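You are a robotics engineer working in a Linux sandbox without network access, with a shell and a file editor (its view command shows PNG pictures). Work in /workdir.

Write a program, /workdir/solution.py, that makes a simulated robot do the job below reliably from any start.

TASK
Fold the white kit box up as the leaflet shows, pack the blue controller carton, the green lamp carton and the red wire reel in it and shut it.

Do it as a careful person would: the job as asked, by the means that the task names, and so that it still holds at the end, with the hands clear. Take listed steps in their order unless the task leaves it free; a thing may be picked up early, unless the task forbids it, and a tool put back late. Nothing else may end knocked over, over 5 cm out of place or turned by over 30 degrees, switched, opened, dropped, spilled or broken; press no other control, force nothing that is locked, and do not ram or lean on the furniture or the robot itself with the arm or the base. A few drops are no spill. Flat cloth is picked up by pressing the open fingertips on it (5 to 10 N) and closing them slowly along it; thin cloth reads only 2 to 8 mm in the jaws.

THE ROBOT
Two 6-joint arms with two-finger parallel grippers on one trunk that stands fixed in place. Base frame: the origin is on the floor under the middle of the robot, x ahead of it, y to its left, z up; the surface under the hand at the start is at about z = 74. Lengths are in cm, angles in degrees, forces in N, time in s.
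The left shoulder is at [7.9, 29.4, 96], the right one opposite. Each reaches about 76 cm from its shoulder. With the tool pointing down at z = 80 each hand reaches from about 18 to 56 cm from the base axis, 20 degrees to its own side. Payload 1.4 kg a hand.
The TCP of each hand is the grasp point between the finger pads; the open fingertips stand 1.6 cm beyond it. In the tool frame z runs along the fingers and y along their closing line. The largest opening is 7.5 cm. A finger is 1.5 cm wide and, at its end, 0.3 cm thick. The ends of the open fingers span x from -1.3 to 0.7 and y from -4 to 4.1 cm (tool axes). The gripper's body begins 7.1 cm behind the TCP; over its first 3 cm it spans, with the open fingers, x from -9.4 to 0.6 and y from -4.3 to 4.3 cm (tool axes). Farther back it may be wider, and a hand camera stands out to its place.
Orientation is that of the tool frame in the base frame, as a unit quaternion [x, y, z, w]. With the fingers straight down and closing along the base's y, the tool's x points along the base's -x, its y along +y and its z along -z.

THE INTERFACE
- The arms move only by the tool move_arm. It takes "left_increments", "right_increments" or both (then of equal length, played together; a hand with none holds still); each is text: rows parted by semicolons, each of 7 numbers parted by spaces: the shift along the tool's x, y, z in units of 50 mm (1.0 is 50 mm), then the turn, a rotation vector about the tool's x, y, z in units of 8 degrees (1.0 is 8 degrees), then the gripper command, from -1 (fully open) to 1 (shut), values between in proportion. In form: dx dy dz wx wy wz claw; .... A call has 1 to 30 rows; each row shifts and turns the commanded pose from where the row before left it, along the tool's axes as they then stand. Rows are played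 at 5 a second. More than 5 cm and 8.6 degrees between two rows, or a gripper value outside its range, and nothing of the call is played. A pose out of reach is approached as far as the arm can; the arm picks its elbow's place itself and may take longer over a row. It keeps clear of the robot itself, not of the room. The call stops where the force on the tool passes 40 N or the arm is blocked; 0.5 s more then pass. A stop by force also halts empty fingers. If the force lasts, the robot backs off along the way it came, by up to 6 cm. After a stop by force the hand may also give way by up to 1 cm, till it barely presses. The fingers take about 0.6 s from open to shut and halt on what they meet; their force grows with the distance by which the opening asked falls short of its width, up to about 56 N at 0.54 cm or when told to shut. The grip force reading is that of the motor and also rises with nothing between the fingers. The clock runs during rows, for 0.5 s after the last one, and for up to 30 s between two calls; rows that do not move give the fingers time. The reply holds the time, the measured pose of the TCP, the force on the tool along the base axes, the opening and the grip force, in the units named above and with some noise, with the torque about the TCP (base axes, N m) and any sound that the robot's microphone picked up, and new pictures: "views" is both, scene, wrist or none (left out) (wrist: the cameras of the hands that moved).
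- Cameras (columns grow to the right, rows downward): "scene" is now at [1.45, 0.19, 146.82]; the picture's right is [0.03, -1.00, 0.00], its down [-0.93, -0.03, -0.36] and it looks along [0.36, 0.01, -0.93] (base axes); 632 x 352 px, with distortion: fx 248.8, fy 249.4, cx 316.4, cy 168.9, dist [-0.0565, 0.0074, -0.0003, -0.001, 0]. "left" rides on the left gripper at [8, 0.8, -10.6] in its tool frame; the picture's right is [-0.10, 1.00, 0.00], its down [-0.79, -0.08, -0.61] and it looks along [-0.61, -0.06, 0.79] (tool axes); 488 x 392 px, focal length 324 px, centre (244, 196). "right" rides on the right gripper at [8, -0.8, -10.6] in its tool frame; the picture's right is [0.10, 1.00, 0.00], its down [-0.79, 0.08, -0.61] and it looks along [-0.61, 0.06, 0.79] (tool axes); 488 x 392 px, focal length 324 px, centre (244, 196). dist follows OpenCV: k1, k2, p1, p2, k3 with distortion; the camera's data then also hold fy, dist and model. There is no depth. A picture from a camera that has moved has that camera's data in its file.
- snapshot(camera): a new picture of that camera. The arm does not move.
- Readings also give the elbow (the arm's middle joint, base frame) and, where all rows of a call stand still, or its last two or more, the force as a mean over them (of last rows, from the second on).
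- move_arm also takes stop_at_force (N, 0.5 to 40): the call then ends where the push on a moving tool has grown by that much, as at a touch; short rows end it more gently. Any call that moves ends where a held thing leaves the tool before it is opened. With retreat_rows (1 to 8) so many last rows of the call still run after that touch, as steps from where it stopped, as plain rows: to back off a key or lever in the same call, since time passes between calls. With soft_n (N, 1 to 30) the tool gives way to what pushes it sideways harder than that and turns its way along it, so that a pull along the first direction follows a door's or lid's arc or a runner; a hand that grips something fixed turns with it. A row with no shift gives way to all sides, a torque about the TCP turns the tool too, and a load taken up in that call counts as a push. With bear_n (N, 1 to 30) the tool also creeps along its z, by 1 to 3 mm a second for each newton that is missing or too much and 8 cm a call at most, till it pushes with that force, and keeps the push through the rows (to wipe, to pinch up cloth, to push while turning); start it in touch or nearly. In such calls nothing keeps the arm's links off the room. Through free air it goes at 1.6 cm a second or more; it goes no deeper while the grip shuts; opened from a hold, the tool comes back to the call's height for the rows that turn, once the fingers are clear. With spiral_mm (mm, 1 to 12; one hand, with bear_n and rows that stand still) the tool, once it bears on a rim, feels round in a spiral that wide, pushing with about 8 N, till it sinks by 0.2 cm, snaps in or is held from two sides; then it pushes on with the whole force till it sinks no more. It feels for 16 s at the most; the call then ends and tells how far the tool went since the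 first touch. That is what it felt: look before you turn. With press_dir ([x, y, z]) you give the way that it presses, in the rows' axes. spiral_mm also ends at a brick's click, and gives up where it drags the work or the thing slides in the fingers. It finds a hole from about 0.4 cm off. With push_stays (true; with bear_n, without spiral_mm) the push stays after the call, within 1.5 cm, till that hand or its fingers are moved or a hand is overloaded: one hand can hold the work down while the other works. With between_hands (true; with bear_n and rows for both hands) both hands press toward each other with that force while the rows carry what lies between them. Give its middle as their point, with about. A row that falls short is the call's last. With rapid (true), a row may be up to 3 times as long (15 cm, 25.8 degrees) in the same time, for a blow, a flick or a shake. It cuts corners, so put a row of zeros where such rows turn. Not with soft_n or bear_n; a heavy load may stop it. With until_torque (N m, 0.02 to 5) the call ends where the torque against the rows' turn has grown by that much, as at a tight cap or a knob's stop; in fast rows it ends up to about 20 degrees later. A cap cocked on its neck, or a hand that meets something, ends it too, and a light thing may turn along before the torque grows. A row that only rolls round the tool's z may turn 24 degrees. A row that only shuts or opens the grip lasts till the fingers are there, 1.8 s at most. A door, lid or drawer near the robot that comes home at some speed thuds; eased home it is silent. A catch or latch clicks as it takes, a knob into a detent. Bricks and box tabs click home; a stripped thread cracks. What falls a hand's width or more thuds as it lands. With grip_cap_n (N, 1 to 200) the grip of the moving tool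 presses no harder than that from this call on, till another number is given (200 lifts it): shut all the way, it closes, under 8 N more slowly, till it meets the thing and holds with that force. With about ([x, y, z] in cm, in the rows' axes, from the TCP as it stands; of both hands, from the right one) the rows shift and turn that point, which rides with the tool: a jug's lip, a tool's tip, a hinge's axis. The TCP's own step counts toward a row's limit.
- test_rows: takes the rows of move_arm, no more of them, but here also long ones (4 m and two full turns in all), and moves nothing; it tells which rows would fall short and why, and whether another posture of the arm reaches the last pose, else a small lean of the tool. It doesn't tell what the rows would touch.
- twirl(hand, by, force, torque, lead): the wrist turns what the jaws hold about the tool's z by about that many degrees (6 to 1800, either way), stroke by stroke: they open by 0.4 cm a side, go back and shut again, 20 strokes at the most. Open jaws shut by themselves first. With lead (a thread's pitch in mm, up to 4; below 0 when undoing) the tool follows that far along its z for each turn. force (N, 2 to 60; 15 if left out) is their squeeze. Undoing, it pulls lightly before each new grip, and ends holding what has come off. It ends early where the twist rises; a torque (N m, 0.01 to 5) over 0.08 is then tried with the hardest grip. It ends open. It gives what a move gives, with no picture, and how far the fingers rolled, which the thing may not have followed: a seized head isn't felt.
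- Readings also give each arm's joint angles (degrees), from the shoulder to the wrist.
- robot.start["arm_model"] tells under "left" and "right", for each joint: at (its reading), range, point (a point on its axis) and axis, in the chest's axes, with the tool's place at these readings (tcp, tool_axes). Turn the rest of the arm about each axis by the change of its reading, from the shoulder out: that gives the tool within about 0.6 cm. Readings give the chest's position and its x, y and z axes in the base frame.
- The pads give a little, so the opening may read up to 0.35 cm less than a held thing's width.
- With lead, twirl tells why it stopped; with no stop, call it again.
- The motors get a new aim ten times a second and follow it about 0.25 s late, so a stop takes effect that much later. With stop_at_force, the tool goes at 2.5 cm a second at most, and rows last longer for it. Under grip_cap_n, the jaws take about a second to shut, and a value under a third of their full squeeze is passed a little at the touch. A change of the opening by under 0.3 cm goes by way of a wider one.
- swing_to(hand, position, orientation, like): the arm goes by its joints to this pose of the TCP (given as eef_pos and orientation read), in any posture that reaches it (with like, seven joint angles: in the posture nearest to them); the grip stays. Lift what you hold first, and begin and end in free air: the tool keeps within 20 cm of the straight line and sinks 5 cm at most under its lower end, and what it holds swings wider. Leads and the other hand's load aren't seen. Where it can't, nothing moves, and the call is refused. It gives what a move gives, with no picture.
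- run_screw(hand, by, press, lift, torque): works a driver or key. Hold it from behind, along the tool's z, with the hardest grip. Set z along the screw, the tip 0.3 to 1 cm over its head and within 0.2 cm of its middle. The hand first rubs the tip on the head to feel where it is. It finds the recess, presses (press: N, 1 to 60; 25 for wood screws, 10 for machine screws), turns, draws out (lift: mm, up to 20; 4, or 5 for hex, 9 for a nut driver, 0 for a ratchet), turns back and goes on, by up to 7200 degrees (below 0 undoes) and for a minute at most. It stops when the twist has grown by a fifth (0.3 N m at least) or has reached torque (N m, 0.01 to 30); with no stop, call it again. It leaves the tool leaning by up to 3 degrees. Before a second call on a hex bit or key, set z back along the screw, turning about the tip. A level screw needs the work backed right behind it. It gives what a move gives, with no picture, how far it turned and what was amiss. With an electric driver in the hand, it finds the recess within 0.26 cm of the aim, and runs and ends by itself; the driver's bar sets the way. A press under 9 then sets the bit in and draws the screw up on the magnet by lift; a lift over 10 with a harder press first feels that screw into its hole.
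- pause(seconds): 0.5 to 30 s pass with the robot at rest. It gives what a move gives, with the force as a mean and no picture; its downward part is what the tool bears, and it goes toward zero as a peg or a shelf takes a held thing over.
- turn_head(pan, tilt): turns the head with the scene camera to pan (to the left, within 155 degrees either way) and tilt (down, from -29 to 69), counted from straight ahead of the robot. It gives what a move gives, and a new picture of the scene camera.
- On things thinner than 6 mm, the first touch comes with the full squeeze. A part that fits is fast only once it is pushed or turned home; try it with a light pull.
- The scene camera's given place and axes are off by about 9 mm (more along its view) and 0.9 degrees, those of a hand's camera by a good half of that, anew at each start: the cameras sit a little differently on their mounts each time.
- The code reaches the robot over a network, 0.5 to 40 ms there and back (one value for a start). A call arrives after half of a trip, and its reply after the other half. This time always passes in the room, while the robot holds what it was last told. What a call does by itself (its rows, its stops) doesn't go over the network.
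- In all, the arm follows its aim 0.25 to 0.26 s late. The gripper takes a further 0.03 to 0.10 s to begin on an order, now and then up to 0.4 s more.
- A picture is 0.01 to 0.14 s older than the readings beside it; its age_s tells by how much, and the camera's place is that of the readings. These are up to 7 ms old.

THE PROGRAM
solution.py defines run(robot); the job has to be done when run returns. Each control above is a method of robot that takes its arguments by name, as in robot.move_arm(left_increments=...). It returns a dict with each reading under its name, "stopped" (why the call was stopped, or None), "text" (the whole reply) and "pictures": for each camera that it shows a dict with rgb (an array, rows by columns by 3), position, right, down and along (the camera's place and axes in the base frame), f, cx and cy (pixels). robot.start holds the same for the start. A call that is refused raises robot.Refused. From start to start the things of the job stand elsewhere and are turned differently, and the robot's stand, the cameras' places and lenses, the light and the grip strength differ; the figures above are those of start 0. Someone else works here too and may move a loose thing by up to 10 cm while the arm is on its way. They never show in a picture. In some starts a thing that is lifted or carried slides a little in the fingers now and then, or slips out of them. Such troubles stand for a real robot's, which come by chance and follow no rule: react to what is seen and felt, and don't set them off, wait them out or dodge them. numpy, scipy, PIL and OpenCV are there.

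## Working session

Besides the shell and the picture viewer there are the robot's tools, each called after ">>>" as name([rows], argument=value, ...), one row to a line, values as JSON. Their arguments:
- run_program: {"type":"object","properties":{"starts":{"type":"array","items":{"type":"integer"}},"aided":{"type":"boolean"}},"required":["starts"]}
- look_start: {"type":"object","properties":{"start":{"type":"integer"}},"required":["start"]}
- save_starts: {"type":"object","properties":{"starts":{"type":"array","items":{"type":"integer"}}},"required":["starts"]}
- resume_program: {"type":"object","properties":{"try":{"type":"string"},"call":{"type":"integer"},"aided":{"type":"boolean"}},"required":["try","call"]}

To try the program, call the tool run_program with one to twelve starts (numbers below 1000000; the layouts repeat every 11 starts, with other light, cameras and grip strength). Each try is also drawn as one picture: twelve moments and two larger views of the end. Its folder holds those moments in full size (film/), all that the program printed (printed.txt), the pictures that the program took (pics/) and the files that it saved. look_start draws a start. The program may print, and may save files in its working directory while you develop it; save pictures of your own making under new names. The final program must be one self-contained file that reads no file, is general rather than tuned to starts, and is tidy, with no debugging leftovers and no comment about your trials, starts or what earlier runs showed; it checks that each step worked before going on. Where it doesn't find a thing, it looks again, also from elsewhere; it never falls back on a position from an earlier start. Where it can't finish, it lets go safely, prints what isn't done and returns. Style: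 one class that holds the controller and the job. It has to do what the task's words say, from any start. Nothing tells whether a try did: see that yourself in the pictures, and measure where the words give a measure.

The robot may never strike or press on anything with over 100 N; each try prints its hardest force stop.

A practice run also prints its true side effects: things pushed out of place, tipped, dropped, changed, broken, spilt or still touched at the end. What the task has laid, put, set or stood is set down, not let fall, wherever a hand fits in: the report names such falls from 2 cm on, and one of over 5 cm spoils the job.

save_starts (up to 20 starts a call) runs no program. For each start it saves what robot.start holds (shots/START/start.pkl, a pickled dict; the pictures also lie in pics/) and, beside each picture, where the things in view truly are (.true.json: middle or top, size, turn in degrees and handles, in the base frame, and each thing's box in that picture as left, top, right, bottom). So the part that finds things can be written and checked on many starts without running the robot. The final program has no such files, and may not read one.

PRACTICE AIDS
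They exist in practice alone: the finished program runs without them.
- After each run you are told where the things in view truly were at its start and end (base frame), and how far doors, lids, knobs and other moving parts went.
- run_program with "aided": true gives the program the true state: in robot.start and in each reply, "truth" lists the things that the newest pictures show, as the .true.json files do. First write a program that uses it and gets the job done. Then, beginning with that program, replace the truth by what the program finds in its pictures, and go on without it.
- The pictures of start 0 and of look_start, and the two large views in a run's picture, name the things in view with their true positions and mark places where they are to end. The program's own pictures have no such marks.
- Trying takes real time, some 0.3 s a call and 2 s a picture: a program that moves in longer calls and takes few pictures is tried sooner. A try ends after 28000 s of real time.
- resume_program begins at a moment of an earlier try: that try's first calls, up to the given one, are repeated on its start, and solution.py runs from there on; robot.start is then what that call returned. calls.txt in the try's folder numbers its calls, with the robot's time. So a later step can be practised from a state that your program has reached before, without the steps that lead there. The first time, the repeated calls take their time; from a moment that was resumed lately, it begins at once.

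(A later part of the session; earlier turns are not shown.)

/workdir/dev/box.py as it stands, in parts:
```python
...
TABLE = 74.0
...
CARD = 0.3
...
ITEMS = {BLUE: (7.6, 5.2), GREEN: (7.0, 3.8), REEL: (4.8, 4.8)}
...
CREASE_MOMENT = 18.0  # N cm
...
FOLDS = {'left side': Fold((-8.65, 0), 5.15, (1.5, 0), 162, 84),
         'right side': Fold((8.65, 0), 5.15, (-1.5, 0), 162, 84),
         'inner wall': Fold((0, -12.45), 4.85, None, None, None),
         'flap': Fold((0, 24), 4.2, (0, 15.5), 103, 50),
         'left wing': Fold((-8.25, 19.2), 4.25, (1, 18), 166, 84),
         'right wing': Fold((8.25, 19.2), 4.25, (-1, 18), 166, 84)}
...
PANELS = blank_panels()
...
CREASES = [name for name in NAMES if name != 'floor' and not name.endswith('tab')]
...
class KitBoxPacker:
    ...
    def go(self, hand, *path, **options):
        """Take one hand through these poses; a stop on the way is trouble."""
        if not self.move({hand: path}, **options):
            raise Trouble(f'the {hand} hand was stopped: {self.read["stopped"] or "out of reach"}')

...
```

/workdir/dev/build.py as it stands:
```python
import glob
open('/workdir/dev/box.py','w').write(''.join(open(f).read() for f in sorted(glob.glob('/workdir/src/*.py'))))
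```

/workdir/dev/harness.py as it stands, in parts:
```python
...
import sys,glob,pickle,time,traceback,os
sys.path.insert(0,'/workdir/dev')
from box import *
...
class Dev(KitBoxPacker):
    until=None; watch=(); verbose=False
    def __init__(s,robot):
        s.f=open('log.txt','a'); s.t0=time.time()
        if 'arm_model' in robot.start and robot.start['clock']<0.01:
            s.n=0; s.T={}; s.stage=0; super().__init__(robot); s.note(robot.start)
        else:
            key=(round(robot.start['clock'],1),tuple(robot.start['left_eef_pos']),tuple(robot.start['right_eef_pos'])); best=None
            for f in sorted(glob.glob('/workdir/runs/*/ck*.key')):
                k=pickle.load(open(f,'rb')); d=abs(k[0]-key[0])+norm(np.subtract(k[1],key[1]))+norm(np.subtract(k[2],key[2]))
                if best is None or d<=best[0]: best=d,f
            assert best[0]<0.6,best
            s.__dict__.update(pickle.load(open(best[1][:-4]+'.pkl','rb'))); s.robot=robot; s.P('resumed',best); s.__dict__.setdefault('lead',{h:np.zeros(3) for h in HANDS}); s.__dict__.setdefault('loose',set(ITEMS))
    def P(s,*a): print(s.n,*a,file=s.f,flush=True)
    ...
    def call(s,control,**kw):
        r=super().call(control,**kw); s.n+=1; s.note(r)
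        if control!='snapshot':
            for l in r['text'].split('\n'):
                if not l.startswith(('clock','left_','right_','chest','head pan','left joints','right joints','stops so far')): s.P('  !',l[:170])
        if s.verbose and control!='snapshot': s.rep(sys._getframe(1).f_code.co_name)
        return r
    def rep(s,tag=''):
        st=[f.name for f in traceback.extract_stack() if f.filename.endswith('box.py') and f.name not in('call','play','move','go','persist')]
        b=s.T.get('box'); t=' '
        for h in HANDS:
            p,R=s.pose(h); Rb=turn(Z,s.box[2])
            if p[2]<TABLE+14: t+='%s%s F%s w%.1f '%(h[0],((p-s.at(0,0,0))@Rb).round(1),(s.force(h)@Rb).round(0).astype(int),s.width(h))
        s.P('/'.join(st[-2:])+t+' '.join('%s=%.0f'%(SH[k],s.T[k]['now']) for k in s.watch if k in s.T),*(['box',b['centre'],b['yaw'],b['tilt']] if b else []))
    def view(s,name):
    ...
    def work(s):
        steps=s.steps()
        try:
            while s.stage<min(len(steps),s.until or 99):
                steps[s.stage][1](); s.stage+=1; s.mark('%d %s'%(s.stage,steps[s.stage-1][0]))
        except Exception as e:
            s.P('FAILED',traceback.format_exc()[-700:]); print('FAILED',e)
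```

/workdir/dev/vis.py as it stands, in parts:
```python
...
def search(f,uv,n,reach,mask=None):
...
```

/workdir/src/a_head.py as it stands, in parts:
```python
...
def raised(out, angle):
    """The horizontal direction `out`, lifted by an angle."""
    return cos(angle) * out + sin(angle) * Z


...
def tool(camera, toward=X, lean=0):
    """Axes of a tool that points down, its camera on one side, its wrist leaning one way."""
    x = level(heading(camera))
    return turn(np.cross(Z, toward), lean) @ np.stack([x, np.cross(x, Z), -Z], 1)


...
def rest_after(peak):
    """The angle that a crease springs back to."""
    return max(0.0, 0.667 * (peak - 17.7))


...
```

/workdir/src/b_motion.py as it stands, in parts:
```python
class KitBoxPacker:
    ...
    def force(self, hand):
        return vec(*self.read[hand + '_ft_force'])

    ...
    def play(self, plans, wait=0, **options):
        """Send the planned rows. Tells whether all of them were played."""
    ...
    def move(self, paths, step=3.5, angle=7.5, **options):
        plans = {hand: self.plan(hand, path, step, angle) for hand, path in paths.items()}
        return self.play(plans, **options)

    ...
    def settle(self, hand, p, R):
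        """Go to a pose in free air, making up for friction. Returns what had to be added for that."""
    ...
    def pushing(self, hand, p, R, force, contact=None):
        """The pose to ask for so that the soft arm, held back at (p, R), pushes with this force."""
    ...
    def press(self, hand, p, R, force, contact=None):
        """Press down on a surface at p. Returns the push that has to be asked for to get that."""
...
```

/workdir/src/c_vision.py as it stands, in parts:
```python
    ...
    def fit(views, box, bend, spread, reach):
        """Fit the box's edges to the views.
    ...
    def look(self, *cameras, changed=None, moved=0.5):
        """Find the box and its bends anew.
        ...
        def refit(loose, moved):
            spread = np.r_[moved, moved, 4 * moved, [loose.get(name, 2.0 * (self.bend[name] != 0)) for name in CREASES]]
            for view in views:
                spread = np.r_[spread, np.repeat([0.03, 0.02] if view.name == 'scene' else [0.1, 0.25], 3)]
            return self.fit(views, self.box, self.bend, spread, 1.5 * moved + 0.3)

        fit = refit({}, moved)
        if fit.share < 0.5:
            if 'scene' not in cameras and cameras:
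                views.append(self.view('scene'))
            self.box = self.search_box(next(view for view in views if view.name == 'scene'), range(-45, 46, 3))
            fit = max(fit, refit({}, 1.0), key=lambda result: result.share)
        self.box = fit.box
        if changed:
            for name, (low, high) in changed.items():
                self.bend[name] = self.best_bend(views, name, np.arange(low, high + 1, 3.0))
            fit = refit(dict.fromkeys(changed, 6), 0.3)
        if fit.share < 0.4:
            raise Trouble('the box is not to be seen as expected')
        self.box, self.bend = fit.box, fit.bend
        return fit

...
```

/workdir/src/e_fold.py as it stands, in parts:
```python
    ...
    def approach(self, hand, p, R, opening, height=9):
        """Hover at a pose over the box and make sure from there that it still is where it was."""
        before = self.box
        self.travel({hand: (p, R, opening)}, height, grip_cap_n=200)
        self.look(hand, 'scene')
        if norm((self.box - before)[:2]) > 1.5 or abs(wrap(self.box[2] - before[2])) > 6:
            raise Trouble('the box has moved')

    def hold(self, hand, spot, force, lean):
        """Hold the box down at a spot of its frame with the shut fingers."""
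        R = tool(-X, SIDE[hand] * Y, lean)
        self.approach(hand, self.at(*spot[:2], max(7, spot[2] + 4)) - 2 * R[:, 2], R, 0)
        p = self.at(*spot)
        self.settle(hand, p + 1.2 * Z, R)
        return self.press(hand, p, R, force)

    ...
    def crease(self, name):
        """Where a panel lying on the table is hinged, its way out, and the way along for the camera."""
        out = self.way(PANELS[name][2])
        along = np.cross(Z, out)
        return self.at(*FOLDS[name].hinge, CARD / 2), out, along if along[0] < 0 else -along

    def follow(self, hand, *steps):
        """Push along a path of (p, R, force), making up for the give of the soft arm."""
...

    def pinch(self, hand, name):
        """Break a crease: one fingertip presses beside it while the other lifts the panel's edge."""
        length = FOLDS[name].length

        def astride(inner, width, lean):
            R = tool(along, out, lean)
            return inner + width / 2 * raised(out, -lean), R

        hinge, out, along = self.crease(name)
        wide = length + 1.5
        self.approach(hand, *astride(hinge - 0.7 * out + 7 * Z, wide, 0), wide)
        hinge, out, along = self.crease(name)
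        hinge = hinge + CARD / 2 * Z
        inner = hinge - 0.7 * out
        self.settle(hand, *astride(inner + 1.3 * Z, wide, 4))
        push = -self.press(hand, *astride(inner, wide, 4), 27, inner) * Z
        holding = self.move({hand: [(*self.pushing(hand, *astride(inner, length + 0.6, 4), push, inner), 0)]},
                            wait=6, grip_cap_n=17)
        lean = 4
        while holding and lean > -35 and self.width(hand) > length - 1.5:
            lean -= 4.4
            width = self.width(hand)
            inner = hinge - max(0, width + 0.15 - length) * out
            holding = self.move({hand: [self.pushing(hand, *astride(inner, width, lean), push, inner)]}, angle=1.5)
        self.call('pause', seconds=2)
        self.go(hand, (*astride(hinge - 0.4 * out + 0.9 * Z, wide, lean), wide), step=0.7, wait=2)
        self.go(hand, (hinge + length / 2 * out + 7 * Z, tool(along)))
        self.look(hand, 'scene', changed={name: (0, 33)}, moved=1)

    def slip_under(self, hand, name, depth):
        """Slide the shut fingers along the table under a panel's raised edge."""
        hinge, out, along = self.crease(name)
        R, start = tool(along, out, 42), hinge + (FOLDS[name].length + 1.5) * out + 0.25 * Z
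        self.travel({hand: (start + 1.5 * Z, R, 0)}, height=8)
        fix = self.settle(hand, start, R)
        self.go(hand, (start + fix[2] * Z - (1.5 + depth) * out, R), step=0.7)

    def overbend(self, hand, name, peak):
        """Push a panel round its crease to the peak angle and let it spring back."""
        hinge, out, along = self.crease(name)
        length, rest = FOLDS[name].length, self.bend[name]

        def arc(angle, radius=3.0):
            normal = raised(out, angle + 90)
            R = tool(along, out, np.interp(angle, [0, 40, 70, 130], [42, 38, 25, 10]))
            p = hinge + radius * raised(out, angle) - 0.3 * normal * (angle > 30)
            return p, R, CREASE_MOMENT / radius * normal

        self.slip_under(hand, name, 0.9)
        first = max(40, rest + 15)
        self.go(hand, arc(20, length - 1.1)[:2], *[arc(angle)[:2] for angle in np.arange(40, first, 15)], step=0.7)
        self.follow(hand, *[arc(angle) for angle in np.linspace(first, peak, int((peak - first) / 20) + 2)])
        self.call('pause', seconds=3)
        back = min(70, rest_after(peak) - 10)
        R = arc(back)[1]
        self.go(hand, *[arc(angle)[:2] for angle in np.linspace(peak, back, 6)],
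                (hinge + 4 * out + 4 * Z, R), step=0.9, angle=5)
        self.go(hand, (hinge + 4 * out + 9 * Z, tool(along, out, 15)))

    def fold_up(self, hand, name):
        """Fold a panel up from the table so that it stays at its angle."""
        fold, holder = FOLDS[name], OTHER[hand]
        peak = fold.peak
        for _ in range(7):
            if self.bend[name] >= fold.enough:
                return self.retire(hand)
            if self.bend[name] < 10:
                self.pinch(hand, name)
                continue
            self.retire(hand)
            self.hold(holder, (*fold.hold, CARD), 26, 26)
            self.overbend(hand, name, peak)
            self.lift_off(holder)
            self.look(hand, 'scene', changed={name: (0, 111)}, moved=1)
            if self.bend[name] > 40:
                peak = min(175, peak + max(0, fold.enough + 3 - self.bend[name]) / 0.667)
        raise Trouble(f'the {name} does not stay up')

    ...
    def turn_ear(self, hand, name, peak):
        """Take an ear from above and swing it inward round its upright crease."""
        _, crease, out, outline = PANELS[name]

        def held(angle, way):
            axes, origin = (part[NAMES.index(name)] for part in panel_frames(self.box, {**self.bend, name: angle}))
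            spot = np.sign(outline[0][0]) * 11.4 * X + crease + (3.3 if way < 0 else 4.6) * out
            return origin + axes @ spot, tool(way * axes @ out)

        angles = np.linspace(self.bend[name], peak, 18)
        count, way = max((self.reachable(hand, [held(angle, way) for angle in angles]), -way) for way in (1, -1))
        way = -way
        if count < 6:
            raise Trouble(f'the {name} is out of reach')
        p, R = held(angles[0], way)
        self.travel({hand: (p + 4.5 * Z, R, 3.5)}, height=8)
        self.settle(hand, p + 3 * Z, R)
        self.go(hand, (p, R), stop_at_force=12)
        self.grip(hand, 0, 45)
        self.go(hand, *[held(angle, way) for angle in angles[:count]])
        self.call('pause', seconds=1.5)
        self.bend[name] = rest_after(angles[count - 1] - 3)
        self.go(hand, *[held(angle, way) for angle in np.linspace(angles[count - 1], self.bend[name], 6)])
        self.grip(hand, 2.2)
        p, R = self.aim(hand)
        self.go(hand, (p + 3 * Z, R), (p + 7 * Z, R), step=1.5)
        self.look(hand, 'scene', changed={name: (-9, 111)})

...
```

```bash
cd /workdir && cat > dev/ed.py <<'EOF'
def sub(path, old, new, count=1):
    path='/workdir/'+path
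    s=open(path).read(); assert old in s, (path, old[:80]); open(path,'w').write(s.replace(old,new,count))
def method(path, name, new):
    """replace a whole method (or top-level function) by new text"""
    import re
    path='/workdir/'+path
    s=open(path).read(); m=re.search(r'^( *)def %s\('%name,s,re.M); assert m,name
    ind=m.group(1); e=re.search(r'\n\n+(?=%s(def |@|# ---|class |[A-Z]))|\n*\Z'%ind,s[m.start():])
    open(path,'w').write(s[:m.start()]+new.strip('\n')+s[m.start()+e.start():])
EOF
python3 - <<'EOF'
import sys; sys.path.insert(0,'/workdir/dev')
from ed import *
method('src/e_fold.py','pinch','''
    def pinch(self, hand, name):
        """Break a crease: one fingertip presses beside it while the other lifts the panel's edge."""
        length = FOLDS[name].length
        wide = length + 1.5

        def astride(inner, width, lean):
            return inner + width / 2 * raised(out, -lean), tool(along, out, lean)

        hinge, out, along = self.crease(name)
        self.approach(hand, *astride(hinge - 0.7 * out + 7 * Z, wide, 0), wide)
        hinge, out, along = self.crease(name)
        lean = 3.0
        hinge = hinge + CARD / 2 * Z
        hinge += self.settle(hand, *astride(hinge - 0.7 * out + 1.3 * Z, wide, lean)) * [1, 1, 0]
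        inner = hinge - 0.7 * out
        push = -self.press(hand, *astride(inner, wide, lean), 26, inner) * Z
        for _ in range(3):
            torque = 100 * np.cross(Z, out) @ self.read[hand + '_torque']
            balance = torque / (self.force(hand)[2] * wide / 2)  # 1: all on the inner tip, -1: the outer
            if 0.2 < balance < 0.85:
                break
            lean += np.clip(2 * (balance - 0.5), -2, 1.2)
            self.go(hand, self.pushing(hand, *astride(inner, wide, lean), push, inner))
        p, R = self.pushing(hand, *astride(inner, length + 0.6, lean), push, inner)
        holding = self.move({hand: [(p, R, width) for width in (*np.arange(wide, length, -0.35), 0)]},
                            wait=4, grip_cap_n=17)
        while holding and lean > -33 and self.width(hand) > length - 1.5:
            lean -= 4.4
            width = self.width(hand)
            inner = hinge - max(0, width + 0.15 - length) * out
            holding = self.move({hand: [self.pushing(hand, *astride(inner, width, lean), push, inner)]}, angle=1.5)
        self.call('pause', seconds=2)
        self.go(hand, (*astride(hinge - 0.4 * out + 0.9 * Z, wide, lean), wide), step=0.7, wait=2)
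        self.go(hand, (hinge + length / 2 * out + 7 * Z, tool(along)))
        self.look(hand, 'scene', changed={name: (0, 33)}, moved=1)
''')
sub('src/e_fold.py',"""        self.settle(hand, p + 1.2 * Z, R)
        return self.press(hand, p, R, force)""","""        p += self.settle(hand, p + 1.2 * Z, R) * [1, 1, 0]
        return self.press(hand, p, R, force)""")
sub('src/e_fold.py',"""        self.settle(hand, p + 3 * Z, R)
        self.go(hand, (p, R), stop_at_force=12)""","""        self.go(hand, (p + self.settle(hand, p + 3 * Z, R), R), stop_at_force=12)""")
sub('src/c_vision.py',"[loose.get(name, 2.0 * (self.bend[name] != 0)) for name in CREASES]]","[loose.get(name, 2.0 * (abs(self.bend[name]) > 3)) for name in CREASES]]")
sub('src/c_vision.py',"        self.box, self.bend = fit.box, fit.bend\n","        self.box = fit.box\n        self.bend = {name: angle * (abs(angle) > 3) for name, angle in fit.bend.items()}\n")
sub('src/c_vision.py',"2.0 * (abs(self.bend[name]) > 3)","2.0 * (self.bend[name] != 0)")
sub('dev/harness.py',"*(['box',b['centre'],b['yaw'],b['tilt']] if b else []))","*(['B%.1f,%.1f,%d t%d'%(*b['centre'][:2],b['yaw'],b['tilt'])] if b else []))")
sub('dev/harness.py',"s.__dict__.setdefault('loose',set(ITEMS))","s.__dict__.setdefault('loose',set(ITEMS)); s.bend={k:v*(abs(v)>3.9) for k,v in s.bend.items()}")
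EOF
python3 dev/build.py && cat > solution.py <<'EOF'
import sys; sys.path.insert(0,'/workdir/dev')
from harness import *
def run(robot):
    s=Dev(robot); s.verbose=True; s.strict=True; s.watch=['left side','right side']; s.until=3; s.work()
EOF
```

```text
(no output)
```

>>> resume_program(try="049_start2", call=137, aided=true)

```text
start 2: the program ran to its end; ended at 351 s after 53 calls; force stops 2, the hardest at 40 N; side effects: kit box is still touched; kit box left side is still touched; picture: runs/053_start2/film.png
truly, at the start (base frame, cm): white kit box middle [37.2, 7.1, 74.1], turned -94.0 degrees; blue controller carton middle [22.4, 28.5, 74.9], turned -149.0 degrees; white kit box inside top [37.4, 7.1, 74.3], turned -94.0 degrees; green lamp carton middle [21.4, -28.6, 74.9], turned -104.0 degrees; red wire reel middle [54.5, -27.0, 74.9], turned -81.0 degrees; white kit box front wall middle [28.0, 7.7, 74.1], turned to -0.0 degrees (shut 90.0, open 0.0); white kit box wall top middle [25.1, 7.8, 74.1], turned to -0.0 degrees (shut 90.0, open 0.0); white kit box left front ear middle [28.7, 18.8, 74.1], turned to -0.0 degrees (shut 90.0, open 0.0); white kit box inner wall middle [22.3, 8.0, 74.1], turned to -0.0 degrees (shut 90.0, open 0.0); white kit box right front ear middle [27.3, -3.5, 74.1], turned to -0.0 degrees (shut 90.0, open 0.0); white kit box right side middle [36.5, -4.1, 74.1], turned to -0.0 degrees (shut 90.0, open 0.0); white kit box left side middle [37.9, 18.3, 74.1], turned to -0.0 degrees (shut 90.0, open 0.0); white kit box back wall middle [46.4, 6.5, 74.1], turned to -0.0 degrees (shut 90.0, open 0.0); white kit box right back ear middle [45.7, -4.7, 74.1], turned to 0.0 degrees (shut 90.0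, open 0.0); white kit box left back ear middle [47.1, 17.7, 74.1], turned to 0.0 degrees (shut 90.0, open 0.0); white kit box lid middle [55.1, 6.0, 74.1], turned to -0.0 degrees (shut 90.0, open 0.0)
truly, at the end (base frame, cm): white kit box middle [35.4, -0.3, 74.1], turned -89.0 degrees; blue controller carton middle [32.2, 37.7, 74.9], turned -178.0 degrees; white kit box inside top [35.6, -0.3, 74.3], turned -89.0 degrees; green lamp carton middle [32.8, -37.7, 74.9], turned -178.0 degrees; white kit box left side middle [35.3, 10.8, 75.1], turned to 21.7 degrees (shut 90.0, open 0.0); white kit box right side middle [35.6, -11.5, 74.2], turned to 0.3 degrees (shut 90.0, open 0.0); white kit box left front ear middle [26.0, 10.6, 75.1], turned to 0.1 degrees (shut 90.0, open 0.0); white kit box front wall middle [26.2, -0.4, 74.2], turned to 0.4 degrees (shut 90.0, open 0.0); white kit box back wall middle [44.7, -0.1, 74.2], turned to 0.0 degrees (shut 90.0, open 0.0); white kit box left back ear middle [44.5, 10.9, 75.1], turned to 0.1 degrees (shut 90.0, open 0.0); white kit box wall top middle [23.3, -0.4, 74.2], turned to -0.0 degrees (shut 90.0, open 0.0); white kit box right front ear middle [26.3, -11.6, 74.2], turned to 0.3 degrees (shut 90.0, open 0.0); white kit box right back ear middle [44.8, -11.3, 74.2], turned to 0.4 degrees (shut 90.0, open 0.0); white kit box inner wall middle [20.5, -0.5, 74.2], turned to 0.0 degrees (shut 90.0, open 0.0); white kit box lid middle [53.4, 0.0, 74.2], turned to -0.0 degrees (shut 90.0, open 0.0); white kit box left lid wing middle [53.5, 10.1, 74.2], turned to 0.1 degrees (shut 90.0, open 0.0)
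truly, parts that move: white kit box front wall turns from 90 (shut) to 0 (open) degrees: -0 at the start, -0 to 0.4 on the way, 0.4 at the end; white kit box wall top turns from 90 (shut) to 0 (open) degrees: -0 at the start, -0 to -0 on the way, -0 at the end; white kit box left front ear turns from 90 (shut) to 0 (open) degrees: -0 at the start, -0 to 0.1 on the way, 0.1 at the end; white kit box inner wall turns from 90 (shut) to 0 (open) degrees: -0 at the start, -0 to -0 on the way, 0 at the end; white kit box right front ear turns from 90 (shut) to 0 (open) degrees: -0 at the start, -0 to 0.3 on the way, 0.3 at the end; white kit box right side turns from 90 (shut) to 0 (open) degrees: -0 at the start, -0 to 0.3 on the way, 0.3 at the end; white kit box left side turns from 90 (shut) to 0 (open) degrees: -0 at the start, -0 to 40.5 on the way, 21.7 at the end; white kit box back wall turns from 90 (shut) to 0 (open) degrees: -0 at the start, -0 to 0.2 on the way, 0 at the end
FAILED the left hand was stopped: stopped in row 2 (right hand): the force on the tool passed its limit at 40 N (the readings are from after the stop); the commanded pose is now the measured one
```

```bash
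cd /workdir && cut -c1-150 runs/053_start2/log.txt | head -75
```

```text
137 resumed (np.float64(0.06196152422705919), '/workdir/runs/049_start2/ck0137.key')
138 look  0.79 box [ 36.2   1.  -89.5] err [ 0.7 -0.2 -0.5] 
139 approach/travel l[-11.3  -0.6   7.1] F[-1  0  1] w6.7 LS=0 RS=0 B35.5,1.2,-89 t0
141 look ls 0.81 box [ 36.1   1.  -89.4] err [ 0.6 -0.2 -0.4] 
142 pinch/settle l[-11.3  -0.6   1.2] F[0 0 1] w6.7 LS=0 RS=0 B35.5,1.2,-89 t0
143 pinch/settle l[-11.1   0.1   1.4] F[-1 -3  0] w6.7 LS=0 RS=0 B35.5,1.2,-89 t0
144 pinch/press l[-11.3  -0.   -0. ] F[0 0 4] w6.7 LS=0 RS=0 B35.5,1.2,-89 t0
145 pinch/press l[-11.5  -0.4  -0.4] F[-1  0 28] w6.7 LS=0 RS=0 B35.5,1.2,-89 t0
146   ! stopped in row 3 (left hand): the force on the tool passed its limit at 40 N (the readings are from after the stop); the commanded pose is now
146 fold_up/pinch l[-11.1  -0.1  -0.1] F[-1 -1  6] w6.2 LS=0 RS=0 B35.5,1.3,-89 t0
147 fold_up/pinch l[-11.2  -0.2  -0. ] F[ 0 -2  7] w6.4 LS=0 RS=0 B35.5,1.3,-89 t0
148 fold_up/pinch l[-11.6   0.2   0.7] F[ 1  2 -1] w6.6 LS=0 RS=0 B35.4,1.2,-89 t0
149 fold_up/pinch l[-11.1   0.3   6.7] F[-1  0 -1] w6.6 LS=0 RS=0 B35.4,1.2,-89 t0
151 look ls 0.82 box [ 36.    1.  -89.3] err [ 0.6 -0.2 -0.3] 
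152 approach/travel l[-11.6  -0.6   6.9] F[0 0 1] w6.6 LS=0 RS=0 B35.4,1.2,-89 t0
154 look ls 0.82 box [ 36.1   1.  -89.3] err [ 0.7 -0.2 -0.3] 
155 pinch/settle l[-11.7  -0.6   1.3] F[ 0 -1  2] w6.6 LS=0 RS=0 B35.4,1.2,-89 t0
156 pinch/settle l[-11.1   0.2   1.3] F[-1 -2  0] w6.6 LS=0 RS=0 B35.4,1.2,-89 t0
157 pinch/press l[-11.2   0.2   0.1] F[0 0 3] w6.6 LS=0 RS=0 B35.4,1.2,-89 t0
158 pinch/press l[-11.4  -0.   -0.3] F[ 0  1 26] w6.6 LS=0 RS=0 B35.4,1.2,-89 t0
159 fold_up/pinch l[-11.1  -0.   -0.3] F[-2  2 26] w5.9 LS=0 RS=0 B35.4,1.3,-89 t0
160 fold_up/pinch l[-11.   -0.1  -0.1] F[-5  2 26] w5.8 LS=5 RS=0 B35.4,1.3,-89 t0
161 fold_up/pinch l[-10.9  -0.1   0.2] F[-3  2 26] w5.8 LS=11 RS=0 B35.4,1.3,-89 t0
162 fold_up/pinch l[-10.9  -0.1   0.4] F[-3  3 26] w5.8 LS=15 RS=0 B35.4,1.3,-89 t0
163 fold_up/pinch l[-10.8  -0.1   0.7] F[-2  2 26] w5.8 LS=21 RS=0 B35.4,1.3,-89 t0
164 fold_up/pinch l[-11.2  -0.1   0.9] F[ 2  4 24] w4.8 LS=24 RS=0 B35.4,1.3,-89 t0
165 fold_up/pinch l[-11.1  -0.1   1. ] F[-1  1 24] w4.8 LS=28 RS=0 B35.4,1.3,-89 t0
166 fold_up/pinch l[-10.9  -0.1   1.2] F[-1  1 23] w4.8 LS=32 RS=0 B35.4,1.3,-89 t0
167 fold_up/pinch l[-10.8  -0.1   1.3] F[ 0  1 23] w4.8 LS=36 RS=0 B35.4,1.3,-89 t0
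168 fold_up/pinch l[-10.7  -0.1   1.5] F[ 2  1 24] w4.7 LS=40 RS=0 B35.4,1.3,-89 t0
169 fold_up/pinch l[-10.7  -0.1   1.5] F[ 1  2 22] w4.7 LS=40 RS=0 B35.4,1.3,-89 t0
170 fold_up/pinch l[-11.1   0.1   2.9] F[ 4  4 -1] w6.6 LS=15 RS=0 B35.5,0.8,-89 t0
171 fold_up/pinch l[-11.7  -0.    7. ] F[ 1  2 -1] w6.6 LS=15 RS=0 B35.5,0.8,-89 t0
173 look ls 0.77 box [ 36.2   0.5 -89.3] err [ 0.7 -0.3 -0.3] LS=17
174 retire/travel LS=15 RS=0 B35.5,0.8,-89 t0
175 approach/travel r[ 2.6 -0.2  8.7] F[ 2 -3  1] w0.0 LS=15 RS=0 B35.5,0.8,-89 t0
177 look rs 0.81 box [ 36.2   0.5 -89.2] err [ 0.7 -0.3 -0.2] LS=15
178 hold/settle r[ 1.6 -0.1  1.8] F[ 0 -1  1] w0.0 LS=15 RS=0 B35.5,0.8,-89 t0
179 hold/settle r[ 1.6 -0.1  1.4] F[ 2 -2  2] w0.0 LS=15 RS=0 B35.5,0.8,-89 t0
180 hold/press r[1.6 0.  0.5] F[0 0 2] w0.0 LS=15 RS=0 B35.5,0.8,-89 t0
181 hold/press r[ 1.9 -0.3 -0.2] F[ 3  1 23] w0.0 LS=15 RS=0 B35.5,0.8,-89 t0
182 hold/press r[ 1.9 -0.4 -0.3] F[ 5  1 27] w0.0 LS=15 RS=0 B35.5,0.8,-89 t0
183 slip_under/travel l[-15.7  -0.7   1.6] F[ 1 -1  2] w0.0 r[ 1.9 -0.4 -0.3] F[ 5  2 26] w0.0 LS=15 RS=0 B35.5,0.8,-89 t0
184 slip_under/settle l[-15.7  -0.6   0.2] F[ 0 -1  2] w0.0 r[ 1.9 -0.4 -0.3] F[ 6  1 26] w0.0 LS=15 RS=0 B35.5,0.8,-89 t0
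185 slip_under/settle l[-15.5   0.2   0.4] F[ 0 -2  2] w0.0 r[ 1.9 -0.4 -0.3] F[ 6  2 26] w0.0 LS=15 RS=0 B35.5,0.8,-89 t0
186 overbend/slip_under l[-13.5  -0.5   0.1] F[-1  0 -1] w0.0 r[ 1.9 -0.4 -0.3] F[ 5  0 26] w0.0 LS=15 RS=0 B35.5,0.8,-89 t0
187 fold_up/overbend l[-13.   -0.4   0.9] F[-2  0 -3] w0.0 r[ 1.9 -0.4 -0.3] F[ 5  2 26] w0.0 LS=23 RS=0 B35.5,0.8,-89 t0
188 overbend/follow l[-12.7  -0.6   1. ] F[-21   1   6] w0.0 r[ 2.  -0.5 -0.3] F[ 6  1 26] w0.0 LS=24 RS=0 B35.5,0.8,-89 t0
189 overbend/follow l[-12.2  -0.7   1. ] F[-26  -3  11] w0.0 r[ 2.3 -0.6 -0.4] F[ 8  1 29] w0.0 LS=25 RS=0 B35.5,0.4,-89 t0
190   ! stopped in row 2 (right hand): the force on the tool passed its limit at 40 N (the readings are from after the stop); the commanded pose is no
190 overbend/follow l[-12.1  -0.7   0.7] F[ 0  1 -2] w0.0 r[ 2.5 -0.3  0.1] F[5 1 9] w0.0 LS=22 RS=0 B35.4,-0.3,-89 t0
190 TROUBLE the left hand was stopped: stopped in row 2 (right hand): the force on the tool passed its limit at 40 N (the readings are from after the 
190 <lambda> l[-12.1  -0.7   0.7] F[ 0  1 -2] w0.0 r[ 2.5 -0.3  0.1] F[5 1 9] w0.0 LS=22 RS=0 B35.4,-0.3,-89 t0
190 FAILED  self.persist(self.fold_side, 'left')),
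                                   ~~~~~~~~~~~~^^^^^^^^^^^^^^^^^^^^^^^^
  File "/workdir/dev/harness.py", line 61, in persist
    return super().persist(logged,*a,**kw)
           ~~~~~~~~~~~~~~~^^^^^^^^^^^^^^^^
  File "/workdir/dev/box.py", line 542, in persist
    return action(*arguments)
  File "/workdir/dev/harness.py", line 59, in logged
    if getattr(s,'strict',False): raise RuntimeError(e)
                                  ^^^^^^^^^^^^^^^^^^^^^
RuntimeError: the left hand was stopped: stopped in row 2 (right hand): the force on the tool passed its limit at 40 N (the readings are from after th
```

```bash
cd /workdir && python3 - <<'EOF'
import sys; sys.path.insert(0,'/workdir/dev')
from ed import *
method('src/e_fold.py','overbend','''
    def overbend(self, hand, name, peak):
        """Push a panel round its crease to the peak angle and let it spring back."""
        hinge, out, along = self.crease(name)
        length, rest = FOLDS[name].length, self.bend[name]

        def arc(angle):
            radius = np.interp(angle, [30, 80], [length - 1.1, 1.3 + 0.4 * length])
            normal = raised(out, angle + 90)
            R = tool(along, out, np.interp(angle, [0, 40, 70, 130], [42, 38, 25, 10]))
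            p = hinge + radius * raised(out, angle) - 0.3 * normal * (angle > 45)
            return p, R, CREASE_MOMENT / radius * normal * (angle > rest)

        self.slip_under(hand, name, 0.9)
        first = max(65, rest + 15)
        self.go(hand, *[self.pushing(hand, *arc(angle)) for angle in np.arange(20, first, 10)], step=0.7)
        self.follow(hand, *[arc(angle) for angle in np.linspace(first, peak, int((peak - first) / 20) + 2)])
        self.call('pause', seconds=3)
        back = min(70, rest_after(peak) - 10)
        R = arc(back)[1]
        self.go(hand, *[arc(angle)[:2] for angle in np.linspace(peak, back, 6)],
                (hinge + 4 * out + 4 * Z, R), step=0.9, angle=5)
        self.go(hand, (hinge + 4 * out + 9 * Z, tool(along, out, 15)))
''')
sub('src/e_fold.py',"* out + 0.25 * Z","* out + 0.3 * Z")
sub('src/e_fold.py',"wide, lean), 26, inner)","wide, lean), 24, inner)")
sub('dev/harness.py',"s.P('FAILED',traceback.format_exc()[-700:]); print('FAILED',e)","s.P('FAILED',repr(e)[:100],[(f.name,f.lineno) for f in traceback.extract_tb(e.__traceback__)][-4:]); print('FAILED',str(e)[:80])")
sub('dev/harness.py',"            if p[2]<TABLE+14: t+=","            if p[2]<TABLE+14 and (h+'_increments' in s.last or 'seconds' in s.last or not s.verbose): t+=")
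sub('dev/harness.py',"r=super().call(control,**kw); s.n+=1;","r=super().call(control,**kw); s.last=kw; s.n+=1;")
sub('dev/harness.py',"until=None;","last={}; until=None;")
EOF
python3 dev/build.py
```

```text
(no output)
```

>>> resume_program(try="049_start2", call=137, aided=true)

```text
start 2: the program ran to its end; ended at 457 s after 118 calls; force stops 1, the hardest at 40 N; side effects: none; picture: runs/054_start2/film.png
truly, at the start (base frame, cm): white kit box middle [37.2, 7.1, 74.1], turned -94.0 degrees; blue controller carton middle [22.4, 28.5, 74.9], turned -149.0 degrees; white kit box inside top [37.4, 7.1, 74.3], turned -94.0 degrees; green lamp carton middle [21.4, -28.6, 74.9], turned -104.0 degrees; red wire reel middle [54.5, -27.0, 74.9], turned -81.0 degrees; white kit box front wall middle [28.0, 7.7, 74.1], turned to -0.0 degrees (shut 90.0, open 0.0); white kit box wall top middle [25.1, 7.8, 74.1], turned to -0.0 degrees (shut 90.0, open 0.0); white kit box left front ear middle [28.7, 18.8, 74.1], turned to -0.0 degrees (shut 90.0, open 0.0); white kit box inner wall middle [22.3, 8.0, 74.1], turned to -0.0 degrees (shut 90.0, open 0.0); white kit box right front ear middle [27.3, -3.5, 74.1], turned to -0.0 degrees (shut 90.0, open 0.0); white kit box right side middle [36.5, -4.1, 74.1], turned to -0.0 degrees (shut 90.0, open 0.0); white kit box left side middle [37.9, 18.3, 74.1], turned to -0.0 degrees (shut 90.0, open 0.0); white kit box back wall middle [46.4, 6.5, 74.1], turned to -0.0 degrees (shut 90.0, open 0.0); white kit box right back ear middle [45.7, -4.7, 74.1], turned to 0.0 degrees (shut 90.0, open 0.0); white kit box left back ear middle [47.1, 17.7, 74.1], turned to 0.0 degrees (shut 90.0,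 open 0.0); white kit box lid middle [55.1, 6.0, 74.1], turned to -0.0 degrees (shut 90.0, open 0.0)
truly, at the end (base frame, cm): white kit box middle [35.4, 1.6, 74.1], turned -89.0 degrees; blue controller carton middle [32.2, 37.7, 74.9], turned -178.0 degrees; white kit box inside top [35.6, 1.6, 74.3], turned -89.0 degrees; green lamp carton middle [32.8, -37.7, 74.9], turned -178.0 degrees; red wire reel middle [42.6, -37.6, 74.9], turned -170.0 degrees; white kit box left front ear middle [26.4, 11.7, 76.6], turned to -30.1 degrees (shut 90.0, open 0.0); white kit box left side middle [35.2, 10.4, 76.7], turned to 87.1 degrees (shut 90.0, open 0.0); white kit box left back ear middle [44.0, 12.0, 76.6], turned to -30.1 degrees (shut 90.0, open 0.0); white kit box right front ear middle [26.5, -8.2, 76.6], turned to -14.5 degrees (shut 90.0, open 0.0); white kit box right side middle [35.6, -7.3, 76.7], turned to 84.4 degrees (shut 90.0, open 0.0); white kit box right back ear middle [44.7, -7.8, 76.6], turned to -14.5 degrees (shut 90.0, open 0.0); white kit box left lid wing middle [53.4, 12.1, 74.2], turned to 0.1 degrees (shut 90.0, open 0.0); white kit box front wall middle [26.2, 1.5, 74.2], turned to 0.0 degrees (shut 90.0, open 0.0); white kit box wall top middle [23.3, 1.4, 74.2], turned to 0.0 degrees (shut 90.0, open 0.0); white kit box inner wall middle [20.5, 1.3, 74.2], turned to 0.0 degrees (shut 90.0, open 0.0); white kit box right lid wing middle [53.8, -8.1, 74.2], turned to 0.1 degrees (shut 90.0, open 0.0)
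truly, parts that move: white kit box front wall turns from 90 (shut) to 0 (open) degrees: -0 at the start, -0 to 0.1 on the way, 0 at the end; white kit box wall top turns from 90 (shut) to 0 (open) degrees: -0 at the start, -0 to -0 on the way, 0 at the end; white kit box left front ear turns from 90 (shut) to 0 (open) degrees: -0 at the start, -63.2 to 0.2 on the way, -30.1 at the end; white kit box inner wall turns from 90 (shut) to 0 (open) degrees: -0 at the start, -0 to -0 on the way, 0 at the end; white kit box right front ear turns from 90 (shut) to 0 (open) degrees: -0 at the start, -34.7 to -0 on the way, -14.5 at the end; white kit box right side turns from 90 (shut) to 0 (open) degrees: -0 at the start, -0 to 148.6 on the way, 84.4 at the end; white kit box left side turns from 90 (shut) to 0 (open) degrees: -0 at the start, -0 to 156.3 on the way, 87.1 at the end; white kit box back wall turns from 90 (shut) to 0 (open) degrees: -0 at the start, -0 to 0.1 on the way, 0 at the end
```

```bash
cd /workdir && cut -c1-130 runs/054_start2/log.txt | grep -v "settle\|travel\|fold_up/pinch" | head -75
```

```text
137 resumed (np.float64(0.06196152422705919), '/workdir/runs/049_start2/ck0137.key')
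138 look  0.79 box [ 36.2   1.  -89.5] err [ 0.7 -0.2 -0.5] 
141 look ls 0.81 box [ 36.1   1.  -89.4] err [ 0.6 -0.2 -0.4] 
144 pinch/press l[-11.3  -0.1  -0. ] F[-1  0  5] w6.7 LS=0 RS=0 B35.5,1.2,-89 t0
145 pinch/press l[-11.5  -0.3  -0.3] F[-1  0 25] w6.7 LS=0 RS=0 B35.5,1.2,-89 t0
146   ! stopped in row 4 (left hand): the force on the tool passed its limit at 40 N (the readings are from after the stop); the c
151 look ls 0.81 box [ 36.1   1.  -89.3] err [ 0.6 -0.1 -0.3] 
154 look ls 0.80 box [ 36.2   0.9 -89.4] err [ 0.7 -0.2 -0.4] 
157 pinch/press l[-11.4  -0.1   0. ] F[1 0 3] w6.7 LS=0 RS=0 B35.5,1.1,-89 t0
158 pinch/press l[-11.5  -0.2  -0.3] F[ 1  1 24] w6.7 LS=0 RS=0 B35.5,1.1,-89 t0
175 look ls 0.76 box [ 36.1   0.8 -89.4] err [ 0.6 -0.2 -0.4] LS=19
179 look rs 0.81 box [ 36.2   0.8 -89.3] err [ 0.7 -0.2 -0.3] LS=18
181 hold/press r[ 1.7 -0.1  0.4] F[ 0 -1  1] w0.0 LS=18 RS=0 B35.5,1.0,-89 t0
182 hold/press r[ 1.9 -0.5 -0.2] F[ 5  2 24] w0.0 LS=18 RS=0 B35.5,1.0,-89 t0
186 overbend/slip_under l[-13.4  -0.3   0.2] F[-1  1  0] w0.0 LS=18 RS=0 B35.5,1.0,-89 t0
187 fold_up/overbend l[-10.2  -0.3   3.4] F[-3  0 -1] w0.0 LS=68 RS=0 B35.5,1.0,-89 t0
188 overbend/follow l[-9.8 -0.3  3.3] F[-3  0 -1] w0.0 LS=73 RS=0 B35.5,1.0,-89 t0
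189 overbend/follow l[-8.6 -0.   3.7] F[-3 -4  0] w0.0 LS=93 RS=0 B35.5,1.0,-89 t0
190 overbend/follow l[-7.4  0.3  3.7] F[-4 -3  2] w0.0 LS=110 RS=0 B35.5,1.0,-89 t0
191 overbend/follow l[-6.5  0.3  3.2] F[-3  0  3] w0.0 LS=126 RS=0 B35.5,1.0,-89 t0
192 overbend/follow l[-6.   0.2  2.5] F[-3  0 10] w0.0 LS=138 RS=0 B35.5,1.0,-89 t0
193 overbend/follow l[-5.8  0.1  2. ] F[-6  4 23] w0.0 LS=145 RS=0 B35.5,1.0,-89 t0
194 fold_up/overbend l[-5.4  0.2  1.5] F[-2  1 10] w0.0 r[ 1.9 -0.5 -0.3] F[ 4  2 24] w0.0 LS=156 RS=0 B35.5,1.0,-89 t0
195 fold_up/overbend l[-12.8   0.1   3.6] F[ 1  3 -1] w0.0 LS=87 RS=0 B35.5,1.0,-89 t0
196 fold_up/overbend l[-12.4   0.6   8.7] F[ 0  1 -1] w0.0 LS=87 RS=0 B35.5,1.0,-89 t0
197 fold_up/lift_off r[ 2.  -0.5  0.4] F[ 0  1 -1] w0.0 LS=87 RS=0 B35.4,0.9,-89 t0
198 fold_up/lift_off r[ 3.3 -0.2  6.2] F[-1  0 -2] w0.0 LS=87 RS=0 B35.4,0.9,-89 t0
201 look ls 0.66 box [ 36.    0.7 -89.2] err [ 0.6 -0.2 -0.2] LS=87 LF=-0(-30) LB=-0(-30)
203  LS=87 RS=0 B35.4,0.9,-89 t0
203 MARK 2 fold the left side clock 374.4 real 102
204 look  0.69 box [ 36.1   0.7 -89.2] err [ 0.7 -0.2 -0.2] LS=88 LF=-0(-30) LB=-0(-30)
207 look rs 0.75 box [ 36.1   0.7 -89.4] err [ 0.7 -0.2 -0.4] LS=90(87) LF=-0(-30) LB=-0(-30)
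210 pinch/press r[11.4 -0.   0.3] F[0 0 1] w6.6 LS=87 RS=0 B35.4,0.9,-89 t0
211 pinch/press r[11.5 -0.2 -0.3] F[-1  3 20] w6.6 LS=87 RS=0 B35.4,0.9,-89 t0
212 pinch/press r[11.5 -0.3 -0.3] F[ 1  1 23] w6.6 LS=87 RS=0 B35.4,0.9,-89 t0
227 look rs 0.77 box [ 36.2   1.5 -89.2] err [ 0.6 -0.1 -0.2] RS=18 LS=93(87) LF=-0(-30) LB=-0(-30)
231 look ls 0.71 box [ 36.3   1.4 -89.3] err [ 0.7 -0.2 -0.3] RS=16 LS=92(87) LF=-0(-30) LB=-0(-30)
234 hold/press l[-1.5 -0.2  0.2] F[-1  0  3] w0.0 LS=87 RS=16 B35.6,1.6,-89 t0
235 hold/press l[-1.8 -0.4 -0.2] F[-6  2 25] w0.0 LS=87 RS=16 B35.6,1.6,-89 t0
238 overbend/slip_under r[13.3 -0.2  0.4] F[ 3 -1  2] w0.0 LS=87 RS=16 B35.5,1.6,-89 t0
239 fold_up/overbend r[10.2 -0.1  3.5] F[ 3 -1 -2] w0.0 LS=87 RS=70 B35.5,1.6,-89 t0
240 overbend/follow r[ 9.7 -0.1  3.6] F[ 4 -2 -2] w0.0 LS=87 RS=76 B35.5,1.6,-89 t0
241 overbend/follow r[8.5 0.2 4. ] F[ 3 -3  1] w0.0 LS=87 RS=95 B35.5,1.6,-89 t0
242 overbend/follow r[7.5 0.1 3.8] F[ 5 -3  3] w0.0 LS=87 RS=109 B35.5,1.6,-89 t0
243 overbend/follow r[6.6 0.2 3.3] F[ 3 -2  3] w0.0 LS=87 RS=123 B35.5,1.6,-89 t0
244 overbend/follow r[6.  0.1 2.6] F[ 3 -1  8] w0.0 LS=87 RS=136 B35.5,1.6,-89 t0
245 overbend/follow r[5.7 0.  2.2] F[ 5  3 17] w0.0 LS=87 RS=143 B35.5,1.6,-89 t0
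246 fold_up/overbend l[-1.8 -0.4 -0.2] F[-4  2 24] w0.0 r[5.6 0.  1.9] F[ 3  2 14] w0.0 LS=87 RS=149 B35.5,1.6,-89 t0
247 fold_up/overbend r[12.7  0.3  3.8] F[-2  1 -2] w0.0 LS=87 RS=84 B35.5,1.6,-89 t0
248 fold_up/overbend r[12.4 -0.   8.6] F[ 0  0 -1] w0.0 LS=87 RS=84 B35.5,1.6,-89 t0
249 fold_up/lift_off l[-1.8 -0.6  0.4] F[ 1  2 -2] w0.0 LS=87 RS=84 B35.4,1.6,-89 t0
250 fold_up/lift_off l[-2.9 -0.1  6. ] F[ 0  0 -2] w0.0 LS=87 RS=84 B35.4,1.6,-89 t0
253 look rs 0.65 box [ 36.1   1.4 -89.3] err [ 0.7 -0.2 -0.3] RS=84 RF=-0(-14) RB=0(-14) LS=94(87) LF=-0(-30) LB=-0(-30)
255  LS=87 RS=84 B35.4,1.6,-89 t0
255 MARK 3 fold the right side clock 456.7 real 183
```

```bash
cd /workdir && python3 - <<'EOF'
import sys; sys.path.insert(0,'/workdir/dev')
from ed import *
sub('src/e_fold.py',"""        p, R = self.pushing(hand, *astride(inner, length + 0.6, lean), push, inner)
        holding = self.move({hand: [(p, R, width) for width in (*np.arange(wide, length, -0.35), 0)]},
                            wait=4, grip_cap_n=17)
""","""        self.go(hand, self.pushing(hand, *astride(inner, length + 0.6, lean), push, inner))
        holding = self.play({hand: [(self.q[hand], 0)]}, wait=3, grip_cap_n=17)
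""")
sub('src/e_fold.py',"""            self.look(hand, 'scene', changed={name: (0, 111)}, moved=1)
""","""            ears = {ear: (-51, 3) for ear in CREASES if PANELS[ear][0] == name}
            self.look(hand, 'scene', changed={name: (0, 111), **ears}, moved=1)
""")
sub('src/e_fold.py',"changed={name: (-9, 111)})","changed={name: (-45, 111)})")
sub('src/c_vision.py',"""            for name, (low, high) in changed.items():
""","""            for name in list(changed) * min(2, len(changed)):
                low, high = changed[name]
""")
EOF
python3 dev/build.py; cat > solution.py <<'EOF'
import sys; sys.path.insert(0,'/workdir/dev')
from harness import *
def run(robot):
    s=Dev(robot); s.verbose=True; s.strict=True; s.watch=['left side','right side','left front ear','right front ear','left back ear','right back ear']; s.until=5
    s.look(changed={n:(-51,3) for n in CREASES if 'ear' in n}); s.work()
EOF
```

```text
(no output)
```

>>> resume_program(try="054_start2", call=255, aided=true)

```text
start 2: the program ran to its end; ended at 752 s after 153 calls; force stops 1, the hardest at 40 N; side effects: none; picture: runs/055_start2/film.png
truly, at the start (base frame, cm): white kit box middle [37.2, 7.1, 74.1], turned -94.0 degrees; blue controller carton middle [22.4, 28.5, 74.9], turned -149.0 degrees; white kit box inside top [37.4, 7.1, 74.3], turned -94.0 degrees; green lamp carton middle [21.4, -28.6, 74.9], turned -104.0 degrees; red wire reel middle [54.5, -27.0, 74.9], turned -81.0 degrees; white kit box front wall middle [28.0, 7.7, 74.1], turned to -0.0 degrees (shut 90.0, open 0.0); white kit box wall top middle [25.1, 7.8, 74.1], turned to -0.0 degrees (shut 90.0, open 0.0); white kit box left front ear middle [28.7, 18.8, 74.1], turned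 to -0.0 degrees (shut 90.0, open 0.0); white kit box inner wall middle [22.3, 8.0, 74.1], turned to -0.0 degrees (shut 90.0, open 0.0); white kit box right front ear middle [27.3, -3.5, 74.1], turned to -0.0 degrees (shut 90.0, open 0.0); white kit box right side middle [36.5, -4.1, 74.1], turned to -0.0 degrees (shut 90.0, open 0.0); white kit box left side middle [37.9, 18.3, 74.1], turned to -0.0 degrees (shut 90.0, open 0.0); white kit box back wall middle [46.4, 6.5, 74.1], turned to -0.0 degrees (shut 90.0, open 0.0); white kit box right back ear middle [45.7, -4.7, 74.1], turned to 0.0 degrees (shut 90.0, open 0.0); white kit box left back ear middle [47.1, 17.7, 74.1], turned to 0.0 degrees (shut 90.0, open 0.0); white kit box lid middle [55.1, 6.0, 74.1], turned to -0.0 degrees (shut 90.0, open 0.0)
truly, at the end (base frame, cm): white kit box middle [36.1, 2.8, 74.2], turned -179.0 degrees; blue controller carton middle [32.2, 37.7, 74.9], turned -178.0 degrees; white kit box inside top [36.1, 2.6, 74.3], turned -179.0 degrees; green lamp carton middle [32.8, -37.7, 74.9], turned -178.0 degrees; red wire reel middle [42.6, -37.6, 74.9], turned -170.0 degrees; white kit box lid flap middle [36.4, -23.4, 74.2], turned to 0.0 degrees (shut 90.0, open 0.0); white kit box inner wall middle [35.9, 17.7, 74.2], turned to -0.0 degrees (shut 90.0, open 0.0); white kit box wall top middle [35.9, 14.9, 74.2], turned to 1.4 degrees (shut 90.0, open 0.0); white kit box right lid wing middle [26.2, -15.6, 74.2], turned to 0.1 degrees (shut 90.0, open 0.0); white kit box lid middle [36.3, -15.1, 74.1], turned to 0.2 degrees (shut 90.0, open 0.0); white kit box front wall middle [36.0, 12.0, 74.2], turned to 0.1 degrees (shut 90.0, open 0.0); white kit box right front ear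 middle [30.1, 9.1, 76.9], turned to 88.1 degrees (shut 90.0, open 0.0); white kit box left lid wing middle [46.4, -15.3, 74.2], turned to 0.8 degrees (shut 90.0, open 0.0); white kit box left front ear middle [41.8, 9.4, 76.8], turned to 85.1 degrees (shut 90.0, open 0.0); white kit box back wall middle [36.2, -6.4, 74.2], turned to -0.3 degrees (shut 90.0, open 0.0); white kit box right back ear middle [30.2, -3.7, 76.9], turned to 88.4 degrees (shut 90.0, open 0.0)
truly, parts that move: white kit box front wall turns from 90 (shut) to 0 (open) degrees: -0 at the start, -4.2 to 1.9 on the way, 0.1 at the end; white kit box wall top turns from 90 (shut) to 0 (open) degrees: -0 at the start, -0 to 3.1 on the way, 1.4 at the end; white kit box left front ear turns from 90 (shut) to 0 (open) degrees: -0 at the start, -63.2 to 154.2 on the way, 85.1 at the end; white kit box inner wall turns from 90 (shut) to 0 (open) degrees: -0 at the start, -0 to -0 on the way, -0 at the end; white kit box right front ear turns from 90 (shut) to 0 (open) degrees: -0 at the start, -34.7 to 158.5 on the way, 88.1 at the end; white kit box right side turns from 90 (shut) to 0 (open) degrees: -0 at the start, -0 to 148.6 on the way, 85.2 at the end; white kit box left side turns from 90 (shut) to 0 (open) degrees: -0 at the start, -0 to 156.3 on the way, 88.3 at the end; white kit box back wall turns from 90 (shut) to 0 (open) degrees: -0 at the start, -5.5 to 1.9 on the way, -0.3 at the end
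```

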